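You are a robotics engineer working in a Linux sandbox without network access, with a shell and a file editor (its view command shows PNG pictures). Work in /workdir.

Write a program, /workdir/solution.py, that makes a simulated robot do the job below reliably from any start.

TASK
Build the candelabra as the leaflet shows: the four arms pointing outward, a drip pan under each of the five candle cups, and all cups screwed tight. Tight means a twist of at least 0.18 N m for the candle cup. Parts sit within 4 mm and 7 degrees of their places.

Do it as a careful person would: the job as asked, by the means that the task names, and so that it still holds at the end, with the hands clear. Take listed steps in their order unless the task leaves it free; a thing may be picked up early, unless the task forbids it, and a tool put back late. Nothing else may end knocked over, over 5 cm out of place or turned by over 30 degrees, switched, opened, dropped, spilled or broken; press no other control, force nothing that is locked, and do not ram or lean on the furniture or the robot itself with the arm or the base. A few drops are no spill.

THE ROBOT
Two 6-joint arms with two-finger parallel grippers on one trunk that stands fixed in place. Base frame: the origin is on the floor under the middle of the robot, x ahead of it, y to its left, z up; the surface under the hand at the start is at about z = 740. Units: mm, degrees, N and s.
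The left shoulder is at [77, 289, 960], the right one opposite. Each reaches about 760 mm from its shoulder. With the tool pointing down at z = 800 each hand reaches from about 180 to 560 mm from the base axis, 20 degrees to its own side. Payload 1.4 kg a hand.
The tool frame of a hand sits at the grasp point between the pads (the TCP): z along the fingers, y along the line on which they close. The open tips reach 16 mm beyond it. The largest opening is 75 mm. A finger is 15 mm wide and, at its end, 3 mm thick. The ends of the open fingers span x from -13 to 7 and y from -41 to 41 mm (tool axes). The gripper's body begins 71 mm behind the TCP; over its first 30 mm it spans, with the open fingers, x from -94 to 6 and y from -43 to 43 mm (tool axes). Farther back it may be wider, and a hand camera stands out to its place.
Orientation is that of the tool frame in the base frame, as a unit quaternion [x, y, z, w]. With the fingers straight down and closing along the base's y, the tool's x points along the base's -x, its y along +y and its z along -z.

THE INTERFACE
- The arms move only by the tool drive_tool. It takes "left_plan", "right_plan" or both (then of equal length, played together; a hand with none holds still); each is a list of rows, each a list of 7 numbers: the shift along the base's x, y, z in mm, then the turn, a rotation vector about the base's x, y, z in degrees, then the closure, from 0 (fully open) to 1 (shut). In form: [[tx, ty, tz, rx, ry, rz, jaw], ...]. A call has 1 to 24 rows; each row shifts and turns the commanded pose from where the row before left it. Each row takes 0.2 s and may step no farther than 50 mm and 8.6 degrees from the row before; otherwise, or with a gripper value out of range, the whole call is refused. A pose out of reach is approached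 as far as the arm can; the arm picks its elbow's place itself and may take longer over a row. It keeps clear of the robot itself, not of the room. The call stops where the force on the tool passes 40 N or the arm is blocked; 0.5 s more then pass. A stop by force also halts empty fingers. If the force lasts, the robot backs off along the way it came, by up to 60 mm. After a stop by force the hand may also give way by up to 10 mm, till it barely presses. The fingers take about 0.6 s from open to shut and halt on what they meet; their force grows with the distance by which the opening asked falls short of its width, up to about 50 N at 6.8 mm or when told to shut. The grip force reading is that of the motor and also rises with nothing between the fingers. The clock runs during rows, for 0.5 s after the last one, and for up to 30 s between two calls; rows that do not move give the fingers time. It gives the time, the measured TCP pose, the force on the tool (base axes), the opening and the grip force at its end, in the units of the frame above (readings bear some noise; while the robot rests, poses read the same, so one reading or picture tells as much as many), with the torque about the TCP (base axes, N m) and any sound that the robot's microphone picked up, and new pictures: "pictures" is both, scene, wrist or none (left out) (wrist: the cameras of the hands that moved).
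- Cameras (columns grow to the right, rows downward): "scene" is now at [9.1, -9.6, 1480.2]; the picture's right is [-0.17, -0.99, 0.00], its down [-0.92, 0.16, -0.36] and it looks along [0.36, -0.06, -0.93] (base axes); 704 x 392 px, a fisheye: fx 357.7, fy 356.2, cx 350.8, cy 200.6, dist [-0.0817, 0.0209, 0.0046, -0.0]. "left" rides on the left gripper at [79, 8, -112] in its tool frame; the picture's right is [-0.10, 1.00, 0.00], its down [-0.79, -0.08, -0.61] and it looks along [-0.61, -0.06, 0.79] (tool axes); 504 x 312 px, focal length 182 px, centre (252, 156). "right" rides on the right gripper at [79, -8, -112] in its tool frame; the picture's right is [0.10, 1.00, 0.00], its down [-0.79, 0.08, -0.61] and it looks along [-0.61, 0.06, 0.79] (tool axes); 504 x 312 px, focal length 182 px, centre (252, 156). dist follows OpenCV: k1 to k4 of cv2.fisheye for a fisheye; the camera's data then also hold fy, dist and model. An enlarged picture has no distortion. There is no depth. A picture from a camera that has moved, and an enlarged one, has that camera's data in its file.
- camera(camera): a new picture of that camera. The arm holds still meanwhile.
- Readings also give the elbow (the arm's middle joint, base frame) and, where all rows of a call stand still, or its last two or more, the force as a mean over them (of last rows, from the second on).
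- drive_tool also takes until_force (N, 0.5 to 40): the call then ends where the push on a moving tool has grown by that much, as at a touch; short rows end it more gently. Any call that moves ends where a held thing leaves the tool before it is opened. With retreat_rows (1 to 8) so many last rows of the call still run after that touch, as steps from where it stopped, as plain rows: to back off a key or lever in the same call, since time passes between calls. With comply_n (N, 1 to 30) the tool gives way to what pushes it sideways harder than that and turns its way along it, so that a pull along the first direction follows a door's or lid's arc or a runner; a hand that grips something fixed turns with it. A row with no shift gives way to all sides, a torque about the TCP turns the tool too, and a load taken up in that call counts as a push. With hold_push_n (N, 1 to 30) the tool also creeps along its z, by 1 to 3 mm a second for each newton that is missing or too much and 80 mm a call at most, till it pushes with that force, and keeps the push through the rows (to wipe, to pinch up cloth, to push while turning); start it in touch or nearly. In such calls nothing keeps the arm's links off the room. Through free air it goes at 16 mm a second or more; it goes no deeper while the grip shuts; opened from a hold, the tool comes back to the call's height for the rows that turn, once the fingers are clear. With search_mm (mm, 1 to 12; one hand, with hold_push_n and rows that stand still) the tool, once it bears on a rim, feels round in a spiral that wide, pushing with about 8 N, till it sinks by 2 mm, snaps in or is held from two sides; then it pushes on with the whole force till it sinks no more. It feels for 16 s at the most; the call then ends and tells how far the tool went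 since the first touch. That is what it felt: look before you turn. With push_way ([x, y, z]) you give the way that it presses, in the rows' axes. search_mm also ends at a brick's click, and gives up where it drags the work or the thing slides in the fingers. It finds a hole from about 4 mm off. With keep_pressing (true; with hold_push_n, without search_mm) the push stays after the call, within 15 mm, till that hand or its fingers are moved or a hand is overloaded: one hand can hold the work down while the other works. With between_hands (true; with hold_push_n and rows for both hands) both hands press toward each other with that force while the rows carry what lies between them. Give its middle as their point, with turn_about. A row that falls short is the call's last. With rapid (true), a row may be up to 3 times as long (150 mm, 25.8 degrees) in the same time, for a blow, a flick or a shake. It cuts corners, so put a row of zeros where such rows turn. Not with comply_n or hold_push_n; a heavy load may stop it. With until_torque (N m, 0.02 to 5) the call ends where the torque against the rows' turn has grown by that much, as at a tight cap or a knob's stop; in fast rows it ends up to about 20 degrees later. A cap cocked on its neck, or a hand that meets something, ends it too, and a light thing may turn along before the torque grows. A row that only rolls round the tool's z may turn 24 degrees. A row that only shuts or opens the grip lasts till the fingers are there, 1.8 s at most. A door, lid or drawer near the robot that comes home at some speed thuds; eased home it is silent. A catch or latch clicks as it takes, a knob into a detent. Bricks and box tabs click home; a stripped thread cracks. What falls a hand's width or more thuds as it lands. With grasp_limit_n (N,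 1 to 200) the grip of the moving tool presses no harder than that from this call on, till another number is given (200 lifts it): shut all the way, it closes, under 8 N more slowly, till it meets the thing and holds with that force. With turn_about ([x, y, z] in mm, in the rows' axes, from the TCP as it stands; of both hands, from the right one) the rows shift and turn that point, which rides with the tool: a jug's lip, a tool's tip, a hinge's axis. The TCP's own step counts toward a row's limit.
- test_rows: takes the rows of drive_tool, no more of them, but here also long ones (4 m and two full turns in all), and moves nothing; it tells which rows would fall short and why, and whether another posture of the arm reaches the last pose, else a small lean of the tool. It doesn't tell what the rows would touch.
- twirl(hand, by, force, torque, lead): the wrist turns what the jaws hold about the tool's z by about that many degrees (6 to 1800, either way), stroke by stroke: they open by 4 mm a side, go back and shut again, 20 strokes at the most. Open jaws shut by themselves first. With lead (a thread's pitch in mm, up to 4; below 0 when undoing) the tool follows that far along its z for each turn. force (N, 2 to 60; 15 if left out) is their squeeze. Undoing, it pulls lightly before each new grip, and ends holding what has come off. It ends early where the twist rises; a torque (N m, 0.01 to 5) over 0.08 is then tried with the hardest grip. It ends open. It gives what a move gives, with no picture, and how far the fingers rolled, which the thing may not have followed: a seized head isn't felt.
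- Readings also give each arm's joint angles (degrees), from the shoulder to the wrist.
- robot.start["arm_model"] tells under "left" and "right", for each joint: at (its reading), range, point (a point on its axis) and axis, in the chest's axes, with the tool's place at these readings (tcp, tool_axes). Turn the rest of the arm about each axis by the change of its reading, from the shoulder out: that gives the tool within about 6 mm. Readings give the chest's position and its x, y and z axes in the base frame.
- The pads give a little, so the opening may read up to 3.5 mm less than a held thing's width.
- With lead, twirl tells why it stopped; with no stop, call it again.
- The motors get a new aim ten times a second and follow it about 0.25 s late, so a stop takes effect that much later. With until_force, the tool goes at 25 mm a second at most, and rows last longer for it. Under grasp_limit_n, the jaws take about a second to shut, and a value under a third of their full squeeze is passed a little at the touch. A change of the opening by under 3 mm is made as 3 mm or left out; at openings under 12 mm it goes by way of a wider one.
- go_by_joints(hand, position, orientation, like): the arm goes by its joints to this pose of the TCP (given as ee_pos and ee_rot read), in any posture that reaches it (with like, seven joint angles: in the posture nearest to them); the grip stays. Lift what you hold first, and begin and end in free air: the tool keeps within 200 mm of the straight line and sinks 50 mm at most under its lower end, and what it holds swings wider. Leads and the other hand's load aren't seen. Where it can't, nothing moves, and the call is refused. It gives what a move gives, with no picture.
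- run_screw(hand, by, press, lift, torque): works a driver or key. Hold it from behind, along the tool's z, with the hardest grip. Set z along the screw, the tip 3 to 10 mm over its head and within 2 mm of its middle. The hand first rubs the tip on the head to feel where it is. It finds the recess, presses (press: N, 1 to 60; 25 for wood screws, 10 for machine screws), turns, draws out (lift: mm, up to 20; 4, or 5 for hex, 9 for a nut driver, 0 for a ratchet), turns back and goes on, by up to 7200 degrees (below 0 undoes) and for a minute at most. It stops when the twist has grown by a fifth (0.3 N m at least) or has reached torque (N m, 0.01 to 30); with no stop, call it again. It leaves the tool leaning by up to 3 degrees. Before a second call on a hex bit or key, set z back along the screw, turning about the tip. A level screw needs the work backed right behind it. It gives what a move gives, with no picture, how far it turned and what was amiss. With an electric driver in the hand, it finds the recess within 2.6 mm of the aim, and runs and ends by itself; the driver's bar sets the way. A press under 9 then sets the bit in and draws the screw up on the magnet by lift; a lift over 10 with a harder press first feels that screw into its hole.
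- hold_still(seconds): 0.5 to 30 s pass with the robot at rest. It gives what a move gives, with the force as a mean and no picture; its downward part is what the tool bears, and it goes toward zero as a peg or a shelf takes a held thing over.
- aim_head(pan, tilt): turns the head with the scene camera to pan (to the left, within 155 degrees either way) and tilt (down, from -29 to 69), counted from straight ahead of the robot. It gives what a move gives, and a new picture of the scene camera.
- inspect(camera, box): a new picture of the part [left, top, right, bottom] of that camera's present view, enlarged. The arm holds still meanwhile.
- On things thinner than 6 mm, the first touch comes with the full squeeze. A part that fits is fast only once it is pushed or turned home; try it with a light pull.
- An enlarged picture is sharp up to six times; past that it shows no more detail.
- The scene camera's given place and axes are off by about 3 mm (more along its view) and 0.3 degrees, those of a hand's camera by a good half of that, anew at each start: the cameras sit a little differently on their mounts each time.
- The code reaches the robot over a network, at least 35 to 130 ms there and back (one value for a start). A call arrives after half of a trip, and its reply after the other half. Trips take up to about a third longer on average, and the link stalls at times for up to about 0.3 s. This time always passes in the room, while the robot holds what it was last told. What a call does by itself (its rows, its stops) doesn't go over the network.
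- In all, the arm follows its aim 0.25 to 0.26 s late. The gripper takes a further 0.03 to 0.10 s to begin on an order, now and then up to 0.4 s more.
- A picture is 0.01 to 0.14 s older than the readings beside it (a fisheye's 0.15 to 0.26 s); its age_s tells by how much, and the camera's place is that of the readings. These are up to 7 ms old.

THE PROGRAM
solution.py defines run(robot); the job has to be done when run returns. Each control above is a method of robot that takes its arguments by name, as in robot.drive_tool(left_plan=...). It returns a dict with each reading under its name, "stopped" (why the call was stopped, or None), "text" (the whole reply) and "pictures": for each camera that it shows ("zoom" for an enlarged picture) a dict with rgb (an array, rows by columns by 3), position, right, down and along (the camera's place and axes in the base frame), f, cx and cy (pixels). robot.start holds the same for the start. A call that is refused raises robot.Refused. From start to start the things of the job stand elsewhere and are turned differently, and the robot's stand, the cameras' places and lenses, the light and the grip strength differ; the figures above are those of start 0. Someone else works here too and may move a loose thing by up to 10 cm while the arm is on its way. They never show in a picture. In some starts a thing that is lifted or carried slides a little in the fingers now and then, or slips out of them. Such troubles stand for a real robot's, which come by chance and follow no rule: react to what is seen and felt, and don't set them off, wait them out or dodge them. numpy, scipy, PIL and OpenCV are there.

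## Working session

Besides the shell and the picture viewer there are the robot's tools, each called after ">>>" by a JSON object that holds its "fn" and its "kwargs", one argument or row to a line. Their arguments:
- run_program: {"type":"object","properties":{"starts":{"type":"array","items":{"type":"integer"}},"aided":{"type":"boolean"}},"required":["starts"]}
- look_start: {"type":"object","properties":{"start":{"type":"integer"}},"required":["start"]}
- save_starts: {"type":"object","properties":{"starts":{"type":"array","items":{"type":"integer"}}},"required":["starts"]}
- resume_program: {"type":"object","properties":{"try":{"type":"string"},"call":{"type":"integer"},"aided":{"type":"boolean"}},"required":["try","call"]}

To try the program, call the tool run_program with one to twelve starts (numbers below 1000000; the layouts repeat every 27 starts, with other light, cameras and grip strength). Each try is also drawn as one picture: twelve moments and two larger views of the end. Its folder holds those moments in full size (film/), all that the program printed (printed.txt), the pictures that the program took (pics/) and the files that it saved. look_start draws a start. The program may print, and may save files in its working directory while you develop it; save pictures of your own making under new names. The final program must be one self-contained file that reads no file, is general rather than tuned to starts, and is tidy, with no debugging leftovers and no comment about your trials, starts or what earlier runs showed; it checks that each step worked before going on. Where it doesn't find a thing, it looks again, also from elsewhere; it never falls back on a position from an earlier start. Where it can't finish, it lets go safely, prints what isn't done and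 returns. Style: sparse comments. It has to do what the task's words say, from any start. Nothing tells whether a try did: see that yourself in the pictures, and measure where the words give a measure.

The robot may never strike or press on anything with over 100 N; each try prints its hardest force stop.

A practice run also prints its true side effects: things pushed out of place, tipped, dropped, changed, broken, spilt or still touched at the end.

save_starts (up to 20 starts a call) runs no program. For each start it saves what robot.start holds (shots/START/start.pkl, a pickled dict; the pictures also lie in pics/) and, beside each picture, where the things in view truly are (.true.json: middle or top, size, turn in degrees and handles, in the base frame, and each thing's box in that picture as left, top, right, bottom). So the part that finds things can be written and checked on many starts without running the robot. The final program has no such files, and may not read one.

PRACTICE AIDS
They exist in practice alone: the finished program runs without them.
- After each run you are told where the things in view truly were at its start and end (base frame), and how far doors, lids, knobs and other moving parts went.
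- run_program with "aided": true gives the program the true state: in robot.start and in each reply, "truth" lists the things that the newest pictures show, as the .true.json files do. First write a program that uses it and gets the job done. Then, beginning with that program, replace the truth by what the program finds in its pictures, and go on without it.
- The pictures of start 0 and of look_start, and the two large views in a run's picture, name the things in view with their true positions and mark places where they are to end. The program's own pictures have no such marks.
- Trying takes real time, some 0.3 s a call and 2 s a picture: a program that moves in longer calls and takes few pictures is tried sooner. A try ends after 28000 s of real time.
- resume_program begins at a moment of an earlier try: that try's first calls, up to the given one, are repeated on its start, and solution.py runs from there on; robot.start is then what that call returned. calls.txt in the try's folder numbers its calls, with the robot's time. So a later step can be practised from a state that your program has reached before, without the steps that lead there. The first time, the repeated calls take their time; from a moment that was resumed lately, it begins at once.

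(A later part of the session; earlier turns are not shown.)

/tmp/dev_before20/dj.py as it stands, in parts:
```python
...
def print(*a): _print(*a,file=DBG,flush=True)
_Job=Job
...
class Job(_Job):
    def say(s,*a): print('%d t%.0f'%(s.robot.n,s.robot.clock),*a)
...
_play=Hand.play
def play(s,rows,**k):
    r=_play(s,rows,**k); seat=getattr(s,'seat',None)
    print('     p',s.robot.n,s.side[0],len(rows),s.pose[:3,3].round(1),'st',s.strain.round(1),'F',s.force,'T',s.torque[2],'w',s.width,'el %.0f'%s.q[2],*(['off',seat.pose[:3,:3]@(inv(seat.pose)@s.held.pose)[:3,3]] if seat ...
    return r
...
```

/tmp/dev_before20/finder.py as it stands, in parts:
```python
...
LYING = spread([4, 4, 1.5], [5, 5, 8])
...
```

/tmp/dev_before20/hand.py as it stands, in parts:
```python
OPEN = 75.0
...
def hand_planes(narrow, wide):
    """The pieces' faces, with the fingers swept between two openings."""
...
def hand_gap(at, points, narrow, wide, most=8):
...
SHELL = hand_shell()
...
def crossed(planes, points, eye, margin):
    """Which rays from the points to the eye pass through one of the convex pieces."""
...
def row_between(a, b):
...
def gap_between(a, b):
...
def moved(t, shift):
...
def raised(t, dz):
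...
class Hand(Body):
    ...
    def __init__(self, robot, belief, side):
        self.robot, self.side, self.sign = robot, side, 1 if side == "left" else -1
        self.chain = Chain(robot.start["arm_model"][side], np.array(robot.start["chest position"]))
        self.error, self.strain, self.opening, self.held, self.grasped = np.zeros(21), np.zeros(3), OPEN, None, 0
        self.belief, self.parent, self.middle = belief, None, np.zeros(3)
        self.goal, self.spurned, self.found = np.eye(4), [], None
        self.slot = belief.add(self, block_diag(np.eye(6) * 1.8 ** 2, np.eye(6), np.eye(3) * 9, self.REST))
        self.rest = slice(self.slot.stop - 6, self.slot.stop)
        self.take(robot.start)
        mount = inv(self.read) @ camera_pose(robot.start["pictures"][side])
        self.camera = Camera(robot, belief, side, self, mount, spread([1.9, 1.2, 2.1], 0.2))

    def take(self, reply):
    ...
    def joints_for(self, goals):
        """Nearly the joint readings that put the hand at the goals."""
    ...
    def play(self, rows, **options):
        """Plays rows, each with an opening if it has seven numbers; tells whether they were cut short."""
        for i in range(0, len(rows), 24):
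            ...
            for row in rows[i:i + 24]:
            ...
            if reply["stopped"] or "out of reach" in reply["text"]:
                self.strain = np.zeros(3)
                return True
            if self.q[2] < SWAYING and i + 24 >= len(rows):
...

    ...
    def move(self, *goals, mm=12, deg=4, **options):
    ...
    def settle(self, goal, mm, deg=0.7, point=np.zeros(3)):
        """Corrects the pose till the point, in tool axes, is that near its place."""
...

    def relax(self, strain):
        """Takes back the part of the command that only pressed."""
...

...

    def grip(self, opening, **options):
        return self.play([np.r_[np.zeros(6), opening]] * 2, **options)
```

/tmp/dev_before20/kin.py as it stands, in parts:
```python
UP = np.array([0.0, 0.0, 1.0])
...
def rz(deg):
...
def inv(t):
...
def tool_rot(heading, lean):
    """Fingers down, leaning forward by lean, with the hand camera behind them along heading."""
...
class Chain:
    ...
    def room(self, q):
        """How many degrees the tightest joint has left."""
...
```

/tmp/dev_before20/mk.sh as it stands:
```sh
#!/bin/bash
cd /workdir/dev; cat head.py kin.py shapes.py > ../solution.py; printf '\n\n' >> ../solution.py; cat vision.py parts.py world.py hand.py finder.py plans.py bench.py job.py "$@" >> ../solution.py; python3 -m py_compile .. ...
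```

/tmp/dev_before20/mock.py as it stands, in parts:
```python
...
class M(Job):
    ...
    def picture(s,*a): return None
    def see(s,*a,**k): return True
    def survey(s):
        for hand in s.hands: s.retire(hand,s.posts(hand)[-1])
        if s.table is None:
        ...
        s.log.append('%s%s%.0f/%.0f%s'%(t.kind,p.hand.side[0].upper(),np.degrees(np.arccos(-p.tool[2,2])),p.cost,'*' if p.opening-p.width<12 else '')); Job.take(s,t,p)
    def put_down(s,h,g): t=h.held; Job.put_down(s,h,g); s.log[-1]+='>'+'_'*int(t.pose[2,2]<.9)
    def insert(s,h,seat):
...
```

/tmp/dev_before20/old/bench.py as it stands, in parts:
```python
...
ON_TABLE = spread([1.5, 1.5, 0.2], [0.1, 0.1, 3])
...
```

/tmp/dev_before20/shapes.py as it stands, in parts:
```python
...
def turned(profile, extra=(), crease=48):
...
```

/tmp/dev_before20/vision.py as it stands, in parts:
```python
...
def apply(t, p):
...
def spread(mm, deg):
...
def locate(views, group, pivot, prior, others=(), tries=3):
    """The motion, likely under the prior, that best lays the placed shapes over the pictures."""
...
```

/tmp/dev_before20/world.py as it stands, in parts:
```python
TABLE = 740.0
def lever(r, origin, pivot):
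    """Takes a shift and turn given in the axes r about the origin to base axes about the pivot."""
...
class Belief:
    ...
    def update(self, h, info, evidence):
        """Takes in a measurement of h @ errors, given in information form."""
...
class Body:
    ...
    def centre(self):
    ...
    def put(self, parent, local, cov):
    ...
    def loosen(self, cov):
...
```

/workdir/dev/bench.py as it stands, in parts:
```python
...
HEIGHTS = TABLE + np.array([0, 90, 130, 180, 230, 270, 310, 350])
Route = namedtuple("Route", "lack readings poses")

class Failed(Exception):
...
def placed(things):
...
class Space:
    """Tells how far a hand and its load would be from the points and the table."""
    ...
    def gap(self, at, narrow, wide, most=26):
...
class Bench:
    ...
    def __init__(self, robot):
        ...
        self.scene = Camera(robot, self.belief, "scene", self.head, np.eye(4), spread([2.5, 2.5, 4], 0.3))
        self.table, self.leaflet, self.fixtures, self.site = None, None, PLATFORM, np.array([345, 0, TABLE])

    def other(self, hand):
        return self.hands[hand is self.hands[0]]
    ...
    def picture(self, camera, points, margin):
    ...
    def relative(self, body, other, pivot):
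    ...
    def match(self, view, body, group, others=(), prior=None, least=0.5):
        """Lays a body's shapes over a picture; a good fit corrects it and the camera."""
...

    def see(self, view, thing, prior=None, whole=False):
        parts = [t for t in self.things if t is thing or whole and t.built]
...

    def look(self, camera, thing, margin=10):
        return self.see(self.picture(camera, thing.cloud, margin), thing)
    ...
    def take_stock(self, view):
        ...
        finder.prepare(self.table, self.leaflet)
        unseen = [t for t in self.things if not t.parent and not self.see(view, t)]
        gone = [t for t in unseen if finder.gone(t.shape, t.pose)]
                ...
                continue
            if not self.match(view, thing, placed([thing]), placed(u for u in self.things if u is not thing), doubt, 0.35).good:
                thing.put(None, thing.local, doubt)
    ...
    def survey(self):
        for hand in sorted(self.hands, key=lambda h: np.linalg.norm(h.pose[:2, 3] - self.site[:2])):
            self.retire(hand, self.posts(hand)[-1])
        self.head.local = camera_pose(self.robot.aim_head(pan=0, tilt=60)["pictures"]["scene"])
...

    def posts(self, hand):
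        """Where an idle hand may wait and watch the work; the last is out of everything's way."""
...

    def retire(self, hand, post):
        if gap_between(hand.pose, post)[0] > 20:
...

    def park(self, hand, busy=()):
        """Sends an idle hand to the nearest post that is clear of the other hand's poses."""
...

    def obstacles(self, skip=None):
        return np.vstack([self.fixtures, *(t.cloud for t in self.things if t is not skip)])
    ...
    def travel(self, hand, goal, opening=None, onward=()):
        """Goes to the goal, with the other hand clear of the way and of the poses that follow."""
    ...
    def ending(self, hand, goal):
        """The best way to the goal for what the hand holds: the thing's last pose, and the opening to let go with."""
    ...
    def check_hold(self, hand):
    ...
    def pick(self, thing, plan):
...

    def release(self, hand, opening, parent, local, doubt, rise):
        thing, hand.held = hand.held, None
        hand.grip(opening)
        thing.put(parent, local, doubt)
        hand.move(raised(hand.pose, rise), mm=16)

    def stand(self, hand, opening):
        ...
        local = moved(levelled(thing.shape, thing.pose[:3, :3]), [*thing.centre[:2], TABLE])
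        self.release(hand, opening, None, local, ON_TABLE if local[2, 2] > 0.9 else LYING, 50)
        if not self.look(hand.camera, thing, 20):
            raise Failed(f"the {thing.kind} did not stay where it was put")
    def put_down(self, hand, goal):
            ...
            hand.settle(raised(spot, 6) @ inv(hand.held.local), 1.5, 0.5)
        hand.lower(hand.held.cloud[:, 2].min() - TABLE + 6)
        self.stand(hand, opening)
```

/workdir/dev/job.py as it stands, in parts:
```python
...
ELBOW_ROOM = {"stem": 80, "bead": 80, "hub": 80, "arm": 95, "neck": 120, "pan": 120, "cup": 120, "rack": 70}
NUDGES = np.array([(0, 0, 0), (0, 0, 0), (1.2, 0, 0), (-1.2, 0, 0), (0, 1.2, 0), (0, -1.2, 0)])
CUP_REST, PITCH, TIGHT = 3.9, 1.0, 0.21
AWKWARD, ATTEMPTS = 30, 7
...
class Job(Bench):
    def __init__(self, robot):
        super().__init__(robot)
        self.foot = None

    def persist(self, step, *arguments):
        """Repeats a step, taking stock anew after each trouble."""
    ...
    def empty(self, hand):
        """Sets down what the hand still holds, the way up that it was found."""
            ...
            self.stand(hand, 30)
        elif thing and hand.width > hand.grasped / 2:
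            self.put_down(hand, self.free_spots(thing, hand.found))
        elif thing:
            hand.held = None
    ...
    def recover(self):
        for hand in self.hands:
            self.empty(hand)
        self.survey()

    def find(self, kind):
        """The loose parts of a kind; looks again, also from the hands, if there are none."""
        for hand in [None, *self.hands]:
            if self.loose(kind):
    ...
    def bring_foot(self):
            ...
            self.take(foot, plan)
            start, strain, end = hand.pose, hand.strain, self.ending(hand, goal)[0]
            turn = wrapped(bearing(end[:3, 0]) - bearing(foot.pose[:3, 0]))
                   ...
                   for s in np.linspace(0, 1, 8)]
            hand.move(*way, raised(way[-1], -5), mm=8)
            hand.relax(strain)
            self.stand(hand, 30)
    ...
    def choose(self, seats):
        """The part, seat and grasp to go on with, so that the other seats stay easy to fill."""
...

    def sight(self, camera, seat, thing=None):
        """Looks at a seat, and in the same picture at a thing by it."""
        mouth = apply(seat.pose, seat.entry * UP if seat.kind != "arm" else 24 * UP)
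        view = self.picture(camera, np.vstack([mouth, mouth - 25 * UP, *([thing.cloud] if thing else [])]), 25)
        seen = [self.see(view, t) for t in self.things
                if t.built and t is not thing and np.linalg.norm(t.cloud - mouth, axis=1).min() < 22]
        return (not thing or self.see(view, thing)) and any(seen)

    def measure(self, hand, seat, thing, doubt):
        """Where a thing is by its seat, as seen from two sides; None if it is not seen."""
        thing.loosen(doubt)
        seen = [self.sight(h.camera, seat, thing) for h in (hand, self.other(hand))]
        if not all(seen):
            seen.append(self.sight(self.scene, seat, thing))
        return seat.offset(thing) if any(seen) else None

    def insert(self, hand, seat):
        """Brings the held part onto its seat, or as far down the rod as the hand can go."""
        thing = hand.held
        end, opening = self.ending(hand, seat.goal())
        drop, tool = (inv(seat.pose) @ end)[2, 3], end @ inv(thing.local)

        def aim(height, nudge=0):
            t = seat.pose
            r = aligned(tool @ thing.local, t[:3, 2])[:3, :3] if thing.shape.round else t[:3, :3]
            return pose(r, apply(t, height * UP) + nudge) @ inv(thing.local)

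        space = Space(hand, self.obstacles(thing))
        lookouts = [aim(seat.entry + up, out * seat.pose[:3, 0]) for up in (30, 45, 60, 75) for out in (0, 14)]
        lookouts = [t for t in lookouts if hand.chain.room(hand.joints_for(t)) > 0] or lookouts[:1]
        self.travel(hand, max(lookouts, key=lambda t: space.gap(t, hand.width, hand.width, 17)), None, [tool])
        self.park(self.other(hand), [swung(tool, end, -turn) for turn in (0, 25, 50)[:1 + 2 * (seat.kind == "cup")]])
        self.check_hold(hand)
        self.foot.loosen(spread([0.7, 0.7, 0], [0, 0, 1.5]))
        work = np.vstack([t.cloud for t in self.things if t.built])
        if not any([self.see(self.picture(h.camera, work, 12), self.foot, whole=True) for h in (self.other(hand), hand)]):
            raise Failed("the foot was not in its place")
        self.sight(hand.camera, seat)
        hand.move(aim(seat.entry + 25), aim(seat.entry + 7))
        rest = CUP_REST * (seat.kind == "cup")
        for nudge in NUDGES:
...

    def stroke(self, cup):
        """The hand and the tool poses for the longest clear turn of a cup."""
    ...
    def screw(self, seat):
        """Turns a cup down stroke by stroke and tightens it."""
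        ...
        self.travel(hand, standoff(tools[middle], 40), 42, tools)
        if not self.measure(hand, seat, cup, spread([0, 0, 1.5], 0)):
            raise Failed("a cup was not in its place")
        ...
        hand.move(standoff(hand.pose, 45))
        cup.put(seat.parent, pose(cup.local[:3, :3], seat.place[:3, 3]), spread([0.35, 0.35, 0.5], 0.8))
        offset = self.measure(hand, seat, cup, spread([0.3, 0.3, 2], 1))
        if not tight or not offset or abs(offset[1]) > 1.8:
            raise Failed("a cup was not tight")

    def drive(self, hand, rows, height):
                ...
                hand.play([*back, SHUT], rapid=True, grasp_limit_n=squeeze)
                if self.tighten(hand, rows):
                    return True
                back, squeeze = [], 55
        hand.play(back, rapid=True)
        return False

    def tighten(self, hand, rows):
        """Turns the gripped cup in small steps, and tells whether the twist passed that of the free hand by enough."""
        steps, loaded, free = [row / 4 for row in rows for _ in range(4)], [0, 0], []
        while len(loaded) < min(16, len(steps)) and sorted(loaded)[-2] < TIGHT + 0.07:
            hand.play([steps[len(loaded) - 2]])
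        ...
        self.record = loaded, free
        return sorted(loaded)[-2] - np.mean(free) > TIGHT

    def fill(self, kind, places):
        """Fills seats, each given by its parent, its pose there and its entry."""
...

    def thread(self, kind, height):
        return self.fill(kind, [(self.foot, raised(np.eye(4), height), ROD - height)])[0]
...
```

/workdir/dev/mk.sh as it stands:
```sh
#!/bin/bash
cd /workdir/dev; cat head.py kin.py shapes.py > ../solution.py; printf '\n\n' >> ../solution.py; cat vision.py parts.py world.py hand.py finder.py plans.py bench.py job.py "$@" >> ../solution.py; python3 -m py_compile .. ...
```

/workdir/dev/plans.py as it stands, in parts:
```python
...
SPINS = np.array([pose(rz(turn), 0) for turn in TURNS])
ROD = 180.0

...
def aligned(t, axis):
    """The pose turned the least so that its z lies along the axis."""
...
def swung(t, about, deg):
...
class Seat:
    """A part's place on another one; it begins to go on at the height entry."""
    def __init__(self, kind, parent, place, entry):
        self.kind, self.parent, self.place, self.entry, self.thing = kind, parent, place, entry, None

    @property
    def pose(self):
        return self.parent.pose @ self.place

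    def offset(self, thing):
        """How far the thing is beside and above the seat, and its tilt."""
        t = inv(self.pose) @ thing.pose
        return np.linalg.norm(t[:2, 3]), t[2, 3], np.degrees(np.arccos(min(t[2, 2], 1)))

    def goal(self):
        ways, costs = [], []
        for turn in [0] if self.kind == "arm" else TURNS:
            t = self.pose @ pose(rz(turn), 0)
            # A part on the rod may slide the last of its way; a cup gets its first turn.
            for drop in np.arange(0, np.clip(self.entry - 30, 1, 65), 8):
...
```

```bash
cd /workdir/dev; python3 - <<'E'
s=open('hand.py').read()
a=s.index('    def relax(self'); b=s.index('    def grip(self')
s=s[:a]+'''    def tare(self):
        self.slack, self.weight = self.strain, self.force[2]

    def bears(self, push):
        """Whether the load has come to rest on something since the tare."""
        lag = self.slack - self.strain
        return lag[2] > 4 + push or lag[2] > 1.5 and (self.force[2] - self.weight > push or np.linalg.norm(lag[:2]) > 3.5)

    def relax(self):
        """Takes back the part of the command that only pressed."""
        self.move(moved(self.pose, self.slack - self.strain - UP))

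    def lower(self, goal, push=3.5, circles=()):
        """Goes down to the goal or till the load rests; there it may rub in circles of these radii to let it sink."""
        if self.pose[2, 3] - goal[2, 3] > 14:
            self.move(raised(goal, 7), mm=5, until_force=push + 6)
            self.slack = self.strain
        circles = list(circles)
        while (left := self.pose[2, 3] - goal[2, 3]) > 0.7:
            # A push bends the arm aside, so each step steers back to the line.
            back = 0.6 * row_between(self.pose, raised(goal, left))
            if not self.bears(push):
                rows = [back - min(1.7, left + 0.3) * np.eye(6)[2]]
            elif circles:
                path = circles.pop(0) * np.minimum(1, 2.5 * np.sin(np.linspace(0, np.pi, 17))) * np.exp(0.8j * np.arange(17))
                rows = [back, *([step.real, step.imag, -0.03, 0, 0, 0] for step in np.diff(path))]
            else:
                return self.relax()
            if self.play(rows):
                break

'''+s[b:]
s=s.replace('''                self.strain = np.zeros(3)
                return True''','''                self.strain = self.slack = np.zeros(3)
                return True''')
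s=s.replace('''        self.take(robot.start)
''','''        self.take(robot.start)
        self.tare()
        self.home = pose(tool_rot(18 * self.sign, 45), [240, 370 * self.sign, TABLE + 410])
''')
open('hand.py','w').write(s)

s=open('world.py').read()
s=s.replace('''    @property
    def cloud(self):
        return apply(self.pose, self.shape.cloud)
''','''    @property
    def cloud(self):
        return apply(self.pose, self.shape.cloud)

    def hides(self, points, eye):
        back = inv(self.pose)
        return self.shape.hides(apply(back, points), apply(back, eye))

    def sit(self, parent, local):
        """Takes it to sit there on its parent, with the play that its kind has."""
        play = spread([0.2, 0.2, 0.4], [1.5, 1.5, 2.5]) if self.kind == "arm" else spread([0.35, 0.35, 0.5], [0.8, 0.8, 1.5])
        h = lever(local[:3, :3], apply(local, 12 * UP), apply(local, self.middle))
        self.put(parent, local, h @ play @ h.T)
''')
open('world.py','w').write(s)

s=open('bench.py').read()
s=s.replace('''Route = namedtuple''','''# Where an idle hand may watch from: bearing, distance and height from the site, and how far it points past it.
POSTS = [(100, 260, 245, 27), (70, 260, 245, 35), (105, 310, 295, 27), (70, 310, 295, 40), (125, 310, 295, 15)]
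Route = namedtuple''')
a=s.index('    def see(self'); b=s.index('    def look(self')
s=s[:a]+'''    def see(self, view, thing, prior=None, least=0.5):
        return self.match(view, thing, placed([thing]), placed(t for t in self.things if t is not thing), prior, least).good

    def work(self):
        return [t for t in self.things if t.built]

    def see_work(self, view):
        work = self.work()
        return self.match(view, self.foot, placed(work), placed(t for t in self.things if t not in work)).good

    def shake(self):
        """Allows for the work having been jogged."""
        self.foot.loosen(spread([0.6, 0.6, 0], [0, 0, 1.5]))
        for arm in (t for t in self.work() if t.kind == "arm"):
            arm.sit(arm.parent, arm.local)

    def find_work(self, view):
        """Finds the turn of the work and of each arm in its socket anew."""
        arms = [t for t in self.work() if t.kind == "arm"]
        if arms:
            doubt, start = spread([4, 4, 0.5], [0.2, 0.2, 4]), self.foot.local
            turns = [pose(rz(turn), 0) for turn in range(-30, 31, 6)]
            fits = [locate([view], placed_as(self.work(), start @ turn @ inv(start)), self.foot.centre, doubt, (), 1) for turn in turns]
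            fit, turn = max(zip(fits, turns), key=lambda pair: pair[0].quality)
            if fit.quality > 0.45:
                self.foot.put(None, aligned(fit.move @ start @ turn, UP), doubt)
                self.see_work(view)

'''+s[b:]
s=s.replace('''            fits = [locate([view], placed_as(self.work(), start @ turn @ inv(start)), self.foot.centre, doubt, (), 1) for turn in turns]
''','''            groups = [[(shape, start @ turn @ inv(start) @ t) for shape, t in placed(self.work())] for turn in turns]
            fits = [locate([view], group, self.foot.centre, doubt, (), 1) for group in groups]
''').replace('''        """Finds the turn of the work and of each arm in its socket anew."""
        arms = [t for t in self.work() if t.kind == "arm"]
        if arms:
''','''        """Finds anew how the work is turned."""
        if any(t.kind == "arm" for t in self.work()):
''')
s=s.replace('''        unseen = [t for t in self.things if not t.parent and not self.see(view, t)]''','''        self.find_work(view)
        unseen = [t for t in self.things if not t.parent and not self.see(view, t)]''')
s=s.replace('''            if not self.match(view, thing, placed([thing]), placed(u for u in self.things if u is not thing), doubt, 0.35).good:''','''            if not self.see(view, thing, doubt, 0.35):''')
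s=s.replace("self.retire(hand, self.posts(hand)[-1])","self.retire(hand, hand.home)")
a=s.index('    def posts(self'); b=s.index('    def retire(self')
s=s[:a]+s[b:]
a=s.index('    def park(self'); b=s.index('    def obstacles(self')
s=s[:a]+'''    def park(self, hand, busy=(), focus=None):
        """Sends an idle hand to a post clear of the other hand's poses, with a view of the focus past the first of them."""
        def merit(post):
            score = 0.15 * (gap_between(hand.pose, post)[0] < 20) - np.linalg.norm(post[:3, 3] - self.site) / 700
            if focus is None:
                return score
            eye, back = (post @ hand.camera.local)[:3, 3], inv(busy[0])
            hidden = np.any([crossed(hand_planes(20, 45), apply(back, focus), apply(back, eye), 3),
                             *(t.hides(focus, eye) for t in self.work())], 0)
            sideways = abs(busy[0][:3, 1] @ (focus[0] - eye)) / np.linalg.norm(focus[0] - eye)
            return score + (1 - hidden.mean()) * (1 + sideways)

        clear = []
        for turn, away, height, past in POSTS:
            post = pose(tool_rot(hand.sign * (turn + past - 180), 47), self.site + rz(hand.sign * turn) @ [away, 0, height])
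            points = apply(post, SHELL)
            gaps = [hand_gap(at, points, 0, OPEN) for at in [self.other(hand).pose, *busy]]
            if min(hand.chain.room(hand.joints_for(post)), hand_gap(post, self.fixtures, 0, OPEN), *gaps) > 5:
                clear.append(post)
        self.retire(hand, max(clear, key=merit, default=hand.home))

'''+s[b:]
s=s.replace('''        hand.lower(hand.held.cloud[:, 2].min() - TABLE + 6)
''','''        hand.tare()
        hand.lower(raised(hand.pose, TABLE - 6 - hand.held.cloud[:, 2].min()))
''')
s=s.replace('''    def release(self, hand, opening, parent, local, doubt, rise):
        thing, hand.held = hand.held, None
        hand.grip(opening)
        thing.put(parent, local, doubt)
        hand.move(raised(hand.pose, rise), mm=16)
''','''    def release(self, hand, opening, rise):
        hand.held = None
        hand.grip(opening)
        hand.move(raised(hand.pose, rise), mm=16)
''').replace('''        self.release(hand, opening, None, local, ON_TABLE if local[2, 2] > 0.9 else LYING, 50)
''','''        thing.put(None, local, ON_TABLE if local[2, 2] > 0.9 else LYING)
        self.release(hand, opening, 50)
''')
s=s.replace('''np.array([345, 0, TABLE])
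''','''np.array([345, 0, TABLE])
        self.foot = None
''')
open('bench.py','w').write(s)

s=open('plans.py').read()
s=s.replace('''        self.kind, self.parent, self.place, self.entry, self.thing = kind, parent, place, entry, None
''','''        self.kind, self.parent, self.place, self.entry = kind, parent, place, entry
        self.rest, self.thing, self.done = CUP_REST * (kind == "cup"), None, False
''').replace('''    def offset(self, thing):''','''    @property
    def mouth(self):
        return apply(self.pose, self.entry * UP)

    def take(self, thing, height):
        """Takes a thing to sit on the seat, that much above its place."""
        local = raised(self.place, height)
        if thing.shape.round:
            local[:3, :3] = aligned(inv(self.parent.pose) @ thing.pose, UP)[:3, :3]
        thing.sit(self.parent, local)
        thing.built, self.thing = True, thing

    def offset(self, thing):''').replace("ROD = 180.0","ROD, CUP_REST = 180.0, 3.9")
open('plans.py','w').write(s)

s=open('job.py').read()
s=s.replace("NUDGES = np.array([(0, 0, 0), (0, 0, 0), (1.2, 0, 0), (-1.2, 0, 0), (0, 1.2, 0), (0, -1.2, 0)])\nCUP_REST, PITCH, TIGHT = 3.9, 1.0, 0.21",
 "NUDGES = 1.8 * np.array([0 * X, 0 * X, X, -X, Y, -Y])\nPITCH, TIGHT = 1.0, 0.21")
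s=s.replace('''        self.foot = None
''','''        self.seats = []
''')
s=s.replace('''        elif thing and hand.width > hand.grasped / 2:
''','''        elif thing and hand.width > hand.grasped / 2:
            hand.move(raised(hand.pose, 20))
''')
s=s.replace('''            self.empty(hand)
        self.survey()
''','''            self.empty(hand)
        for seat in self.seats:
            if seat.done:
                seat.take(seat.thing, 0)
        self.survey()
''')
s=s.replace("start, strain, end = hand.pose, hand.strain, self.ending(hand, goal)[0]","start, end = hand.pose, self.ending(hand, goal)[0]")
s=s.replace('''            hand.move(*way, raised(way[-1], -5), mm=8)
            hand.relax(strain)''','''            hand.tare()
            hand.move(*way, raised(way[-1], -5), mm=8)
            hand.relax()''')
a=s.index('    def sight(self'); b=s.index('    def stroke(self')
s=s[:a]+'''    def sight(self, camera, seat, thing=None):
        """Looks at a seat, and in the same picture at a thing by it."""
        view = self.picture(camera, np.vstack([seat.mouth, seat.mouth - 25 * UP, *([thing.cloud] if thing else [])]), 25)
        near = [t for t in self.work() if t is not thing and np.linalg.norm(t.cloud - seat.mouth, axis=1).min() < 22]
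        seen = not thing or self.see(view, thing, least=0.56)
        return any([self.see(view, t, least=0.56) for t in sorted(near, key=lambda t: -t.centre[2])]) and seen

    def measure(self, hand, seat, thing, doubt):
        """Where a thing is by its seat, as seen from two sides; None if it is not seen."""
        thing.loosen(doubt)
        seen = [self.sight(h.camera, seat, thing) for h in (hand, self.other(hand))]
        if not all(seen):
            seen.append(self.sight(self.scene, seat, thing))
        return seat.offset(thing) if any(seen) else None

    def watch(self, hand, seat, busy):
        """Posts the other hand where it sees the seat, and finds the work with both."""
        focus = np.vstack([seat.mouth + 12 * SPINS[::4, :3, 0] + z * UP for z in (-12, 4, 14)])
        self.park(self.other(hand), busy, focus)
        self.shake()
        points = np.vstack([t.cloud for t in self.work()])
        if not any([self.see_work(self.picture(h.camera, points, 12)) for h in (self.other(hand), hand)]):
            raise Failed("the foot was not in its place")

    def join(self, seat, thing):
        """Takes in that the seat goes along with a thing that is on it."""
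        self.shake()
        thing.loosen(spread(0.5, 0.5))
        point = thing.pose[:3, 3]
        info = np.diag([6.0, 6, 0, 0, 0, 0])
        error = np.r_[apply(seat.pose, seat.offset(thing)[1] * UP) - point, 0, 0, 0]
        self.belief.update(self.relative(thing, seat.parent, point)[0], info, info @ error)

    def insert(self, hand, seat):
        """Brings the held part onto its seat, or as far down the rod as the hand can go."""
        thing = hand.held
        end, opening = self.ending(hand, seat.goal())
        drop, tool = (inv(seat.pose) @ end)[2, 3], end @ inv(thing.local)

        def aim(height, nudge=0):
            t = seat.pose
            r = aligned(tool @ thing.local, t[:3, 2])[:3, :3] if thing.shape.round else t[:3, :3]
            return pose(r, apply(t, height * UP) + nudge) @ inv(thing.local)

        space = Space(hand, self.obstacles(thing))
        lookouts = [aim(seat.entry + up, out * seat.pose[:3, 0]) for up in (30, 45, 60, 75) for out in (0, 14)]
        lookouts = [t for t in lookouts if hand.chain.room(hand.joints_for(t)) > 0] or lookouts[:1]
        self.travel(hand, max(lookouts, key=lambda t: space.gap(t, hand.width, hand.width, 17)), None, [tool])
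        self.check_hold(hand)
        turns = (0, 25, 50) if seat.kind == "cup" else (0,)
        self.watch(hand, seat, [aim(seat.entry + 7), *(swung(tool, end, -turn) for turn in turns)])
        self.sight(hand.camera, seat)
        hand.move(aim(seat.entry + 25), aim(seat.entry + 7))
        for nudge in NUDGES:
            hand.settle(aim(seat.entry + 7), 1.5)
            self.check_hold(hand)
            if not self.measure(hand, seat, thing, spread(0.3, 0.5)):
                continue
            hand.move(aim(seat.entry + 3, nudge))
            hand.tare()
            hand.lower(aim(max(seat.entry - 6.5, seat.rest - 0.2), nudge), circles=(2, 2.8, 3.6))
            self.shake()
            offset = self.measure(hand, seat, thing, spread(1, 2))
            if hand.width < hand.grasped / 2:
                return opening
            if offset and offset[0] < 2 and offset[1] < max(seat.entry - 4, seat.rest + 1.3):
                hand.lower(raised(hand.pose, (drop if drop > 1 else seat.rest - 3) - offset[1]), 6 if seat.kind == "arm" else 3.5)
                self.join(seat, thing)
                return opening
            hand.relax()
            hand.move(raised(hand.pose, seat.entry + 14 - seat.offset(thing)[1]))
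            self.shake()
        raise Failed(f"the {thing.kind} would not go on")

    def seated(self, hand, seat, low, high):
        """Whether the seat's thing is seen on it, between these heights."""
        self.shake()
        offset = self.measure(hand, seat, seat.thing, spread([0.5, 0.5, 3], 1.5))
        fine = offset and offset[0] < 2.5 and low < offset[1] < high and offset[2] < 7
        seat.take(seat.thing, np.clip(offset[1], 0, seat.rest) if fine else seat.rest)
        return fine

    def mount(self, seats):
        """Puts a part on one of the seats, lets go and checks that it is there."""
        thing, seat, plan = self.choose(seats)
        hand = plan.hand
        self.pick(thing, plan)
        opening = self.insert(hand, seat)
        if seat.kind == "cup":
            hand.move(*(raised(swung(hand.pose, seat.pose, -deg), -0.5) for deg in range(10, 51, 10)), deg=10, rapid=True)
        rise = np.clip(seat.entry + 30 - seat.offset(thing)[1], 32, 110)
        seat.take(thing, seat.rest)
        self.release(hand, opening, rise)
        if not self.seated(hand, seat, -3, seat.rest + 2.5):
            raise Failed(f"the {thing.kind} was not seen on its seat")
        return seat

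    def confirm(self, seat):
        """Looks again, from all sides, at a part that should be on its seat, and forgets it if it is not."""
        for hand in self.hands:
            self.park(hand)
        self.watch(self.hands[0], seat, [self.hands[0].pose])
        self.sight(self.scene, seat, seat.thing)
        if not self.seated(self.hands[0], seat, -3, seat.rest + 3):
            self.things.remove(seat.thing)
            seat.thing = None
            raise Failed(f"a {seat.kind} was not on its seat")

'''+s[b:]
s=s.replace('''        if not self.measure(hand, seat, cup, spread([0, 0, 1.5], 0)):''','''        self.watch(hand, seat, [tools[middle], *tools])
        if not self.measure(hand, seat, cup, spread([0, 0, 1.5], 0)):''')
s=s.replace('''        cup.put(seat.parent, pose(cup.local[:3, :3], seat.place[:3, 3]), spread([0.35, 0.35, 0.5], 0.8))
        offset = self.measure(hand, seat, cup, spread([0.3, 0.3, 2], 1))
        if not tight or not offset or abs(offset[1]) > 1.8:
''','''        seat.take(cup, 0)
        self.shake()
        if not self.seated(hand, seat, -2.5, 1.8) or not tight:
''')
s=s.replace('''                if self.tighten(hand, rows):
                    return True
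                back, squeeze = [], 55
''','''                twist = self.tighten(hand, rows, 5 if squeeze < 50 else 8)
                if twist > TIGHT + 0.05 * (squeeze < 50):
                    return True
                back, squeeze = [], 60 if twist > 0.1 else squeeze
''')
s=s.replace('''    def tighten(self, hand, rows):
        """Turns the gripped cup in small steps, and tells whether the twist passed that of the free hand by enough."""''','''    def tighten(self, hand, rows, most):
        """Turns the gripped cup in small steps, and tells by how much the twist passed that of the free hand."""''')
s=s.replace("while len(loaded) < min(16, len(steps)) and sorted(loaded)[-2] < TIGHT + 0.07:","while len(loaded) < min(most + 2, len(steps)) and sorted(loaded)[-2] < TIGHT + 0.09:")
s=s.replace("return sorted(loaded)[-2] - np.mean(free) > TIGHT","return sorted(loaded)[-2] - np.mean(free)")
a=s.index('    def fill(self'); b=s.index('    def thread(self')
s=s[:a]+'''    def advance(self, seats):
        """Finishes one more of the seats."""
        begun = [seat for seat in seats if seat.thing and not seat.done]
        if begun:
            self.confirm(begun[0])
        seat = begun[0] if begun else self.mount([seat for seat in seats if not seat.done])
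        if seat.kind == "cup":
            self.screw(seat)
        seat.done = True

    def fill(self, kind, places):
        """Fills seats, each given by its parent, its pose there and its entry."""
        seats = [Seat(kind, *place) for place in places]
        self.seats += seats
        for _ in seats:
            self.persist(self.advance, seats)
        return [seat.thing for seat in seats]

'''+s[b:]
open('job.py','w').write(s)
E
grep -n "built\b" job.py bench.py | cut -c1-140; sed -n 1,101p shapes.py | grep -n "def hides" -A22
```

```text
job.py:45:        if thing and thing.built:
job.py:80:        self.foot.built = True
job.py:140:        near = sorted((t for t in self.loose() if t is not thing and not t.built), key=lambda t: np.linalg.norm(t.centre - thing.
job.py:446:        built = [t.kind for t in job.things if t.built]
job.py:447:        missing = ", ".join(f"{n - built.count(kind)} {kind}" for kind, n in COUNTS.items() if kind in GRIPS and built.count(kind
bench.py:95:        return [t for t in self.things if t.built]
bench.py:164:                thing.put(None, pose(thing.pose[:3, :3], t[:3, 3]) if thing.built else t, vague)
bench.py:169:        self.things = [t for t in self.things if t.built or t not in unseen or t not in gone]
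bench.py:282:            if not thing.built:
84:    def hides(self, p, eye):
85-        """Which of the points cannot be seen from the eye, all in the part's own axes."""
86-        ray = eye - p
87-        ray /= np.linalg.norm(ray, axis=1, keepdims=True)
88-        with np.errstate(divide="ignore", invalid="ignore"):
89-            a, b = (self.low - p) / ray, (self.high - p) / ray
90-        near, far = np.maximum(np.fmin(a, b).max(1), 0), np.fmax(a, b).min(1)
91-        hidden = far > near
92-        if hidden.any():
93-            steps = np.linspace(0, 1, int(np.clip((far - near)[hidden].max() / 1.2, 4, 70)))
94-            t = near[hidden, None] + (far - near)[hidden, None] * steps
95-            hidden[hidden] = self.contains(p[hidden, None] + t[..., None] * ray[hidden, None]).any(1)
96-        return hidden
97-
98-
99-def turned(profile, extra=(), crease=48):
100-    inside = profile if profile[0][0] else [(-2, profile[0][1]), *profile, (-2, profile[-1][1])]
101-    return Shape([lathe(profile), *extra], inside, crease)
```

```bash
cd /workdir/dev; sed -i 's/s.retire(hand,s.posts(hand)\[-1\])/s.retire(hand,hand.home)/; s/    def see(s,\*a,\*\*k): return True/    def see(s,*a,**k): return True\n    see_work=see/' mock.py; python3 - <<'E'
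s=open('/workdir/dev/dj.py').read()
s=s.replace("    def put_down(s,h,g)","    def retire(s,h,p):\n        if gap_between(h.pose,p)[0]>20: print('     post',h.side,(p[:3,3]-s.site).round())\n        _Job.retire(s,h,p)\n    def confirm(s,seat): s.say('CONFIRM',seat.kind); _Job.confirm(s,seat)\n    def put_down(s,h,g)")
s=s.replace("    r=_play(s,rows,**k);","    if len(rows)==17 and not k and getattr(s,'seat',None): print('     CIRCLE')\n    r=_play(s,rows,**k);")
open('/workdir/dev/dj.py','w').write(s)
E
(python3 mock.py 0 1 2 3 4 5 6 7 8 9 > /tmp/o1 2>&1 &  python3 mock.py 10 11 12 13 14 15 16 17 18 19 > /tmp/o2 2>&1; wait); cut -c1-110 /tmp/o1 /tmp/o2
```

```text
0 ok site [375. -15.] 964s robot 583 calls 40s cpu panR15/3> beadL30/6> footR40/2 stemL40/6v48 beadL35/2v8 hub
1 ok site [375.  15.] 925s robot 573 calls 37s cpu panR15/5> panR15/5> footR40/2 stemL40/6v48 beadL35/2v8 hubL
    !! gap -3.2 room 1 right [ 269. -232. 1132.] hand from [ 182. -239. 1035.] to [ 435. -229. 1098.] other [3
2 ok site [360.  15.] 1049s robot 629 calls 54s cpu panR15/4> panR15/4> armL20/9> cupL10/4> footL40/2 stemL45/
3 ok site [360.  -0.] 988s robot 609 calls 45s cpu panR15/5> panR15/4> panR15/5> cupR10/4> footR40/2 stemL45/6
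4 ok site [360. -15.] 925s robot 585 calls 38s cpu panR15/4> panL15/5> neckR20/10> footR40/2 stemL40/7v48 bead
5 ok site [360.  30.] 995s robot 611 calls 61s cpu panR15/4> cupR10/5> cupL10/6> cupL10/7> footL40/2 stemL45/6
6 ok site [360.  15.] 962s robot 605 calls 44s cpu panR15/5> panR15/4> panL15/4> cupR10/6> footR40/2 stemR40/6
7 ok site [435. -15.] 951s robot 578 calls 30s cpu panL20/6> stemL40/6> footR45/2 stemL45/6v40 beadL35/2v8 hub
8 ok site [390.  15.] 990s robot 604 calls 43s cpu panR15/4> panL15/4> beadR30/6> footL40/2 stemR45/6v40 beadR
9 ok site [360.  30.] 927s robot 563 calls 44s cpu panR15/4> footL40/2 stemR45/6v40 beadL35/2v8 hubL40/9v8 arm
10 ok site [375.  -0.] 948s robot 587 calls 31s cpu panL15/5> cupR10/5> cupR10/5> footR40/2 stemL40/6v48 beadL
11 ok site [375. -60.] 936s robot 577 calls 36s cpu armR20/6> armR20/11> footR40/1 stemR45/6v40 beadL35/2v8 hu
    !! gap 0.3 room 18 right [ 610. -135.  879.] fix from [407. -65. 959.] to [ 633. -152.  837.] other [449. 
12 ok site [360.   0.] 1004s robot 627 calls 36s cpu panL15/4> panR15/4> cupR10/5> cupR10/6> cupR10/5> footL40
13 ok site [360. -15.] 898s robot 555 calls 33s cpu panR15/5> footR40/2 stemR45/6v40 beadR35/2v8 hubL20/2 armL
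14 ok site [360.   0.] 964s robot 595 calls 33s cpu panR15/5> cupR10/5> cupR10/5> footL40/2 stemR40/6v48 beadL
    !! gap -2.4 room 22 left [330. 271. 985.] hand from [464. 260. 985.] to [330. 271. 985.] other [325.  71. 
15 ok site [375.  15.] 989s robot 598 calls 33s cpu panR15/5> cupR10/5> cupR15/5> footL40/2 stemR45/6v40 beadL
16 ok site [360.  -1.] 970s robot 616 calls 36s cpu panR15/5> panR15/5> panR15/5> beadR30/4> cupR10/6> footR40
    !! gap -6.5 room 22 left [330. 271. 985.] hand from [464. 259. 985.] to [330. 271. 985.] other [323.  70. 
17 ok site [375.  15.] 982s robot 589 calls 35s cpu panR15/6> cupR10/5> footR40/2 stemL40/6v48 beadL35/2v8 hub
18 ok site [375. -15.] 941s robot 582 calls 43s cpu panR15/5> cupR10/3> footR40/2 stemL40/6v48 beadL35/2v8 hub
    !! gap -4.9 room 7 left [330. 256. 995.] hand from [464. 244. 985.] to [330. 256. 995.] other [325.  57. 9
    !! gap -4.8 room 42 left [330. 256. 985.] hand from [330. 256. 995.] to [330. 256. 985.] other [325.  57. 
19 ok site [375.  -0.] 1018s robot 618 calls 37s cpu hubL20/5> panL15/5> cupR10/4> cupR10/5> footR40/2 stemR45
```

```bash
cd /workdir/dev; ./mk.sh rec.py dj.py; mkdir -p old20; cp head.py kin.py shapes.py vision.py parts.py world.py hand.py finder.py plans.py bench.py job.py dj.py old20/; python3 -m pyflakes ../solution.py 2>/dev/null | head
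```

```text
(no output)
```

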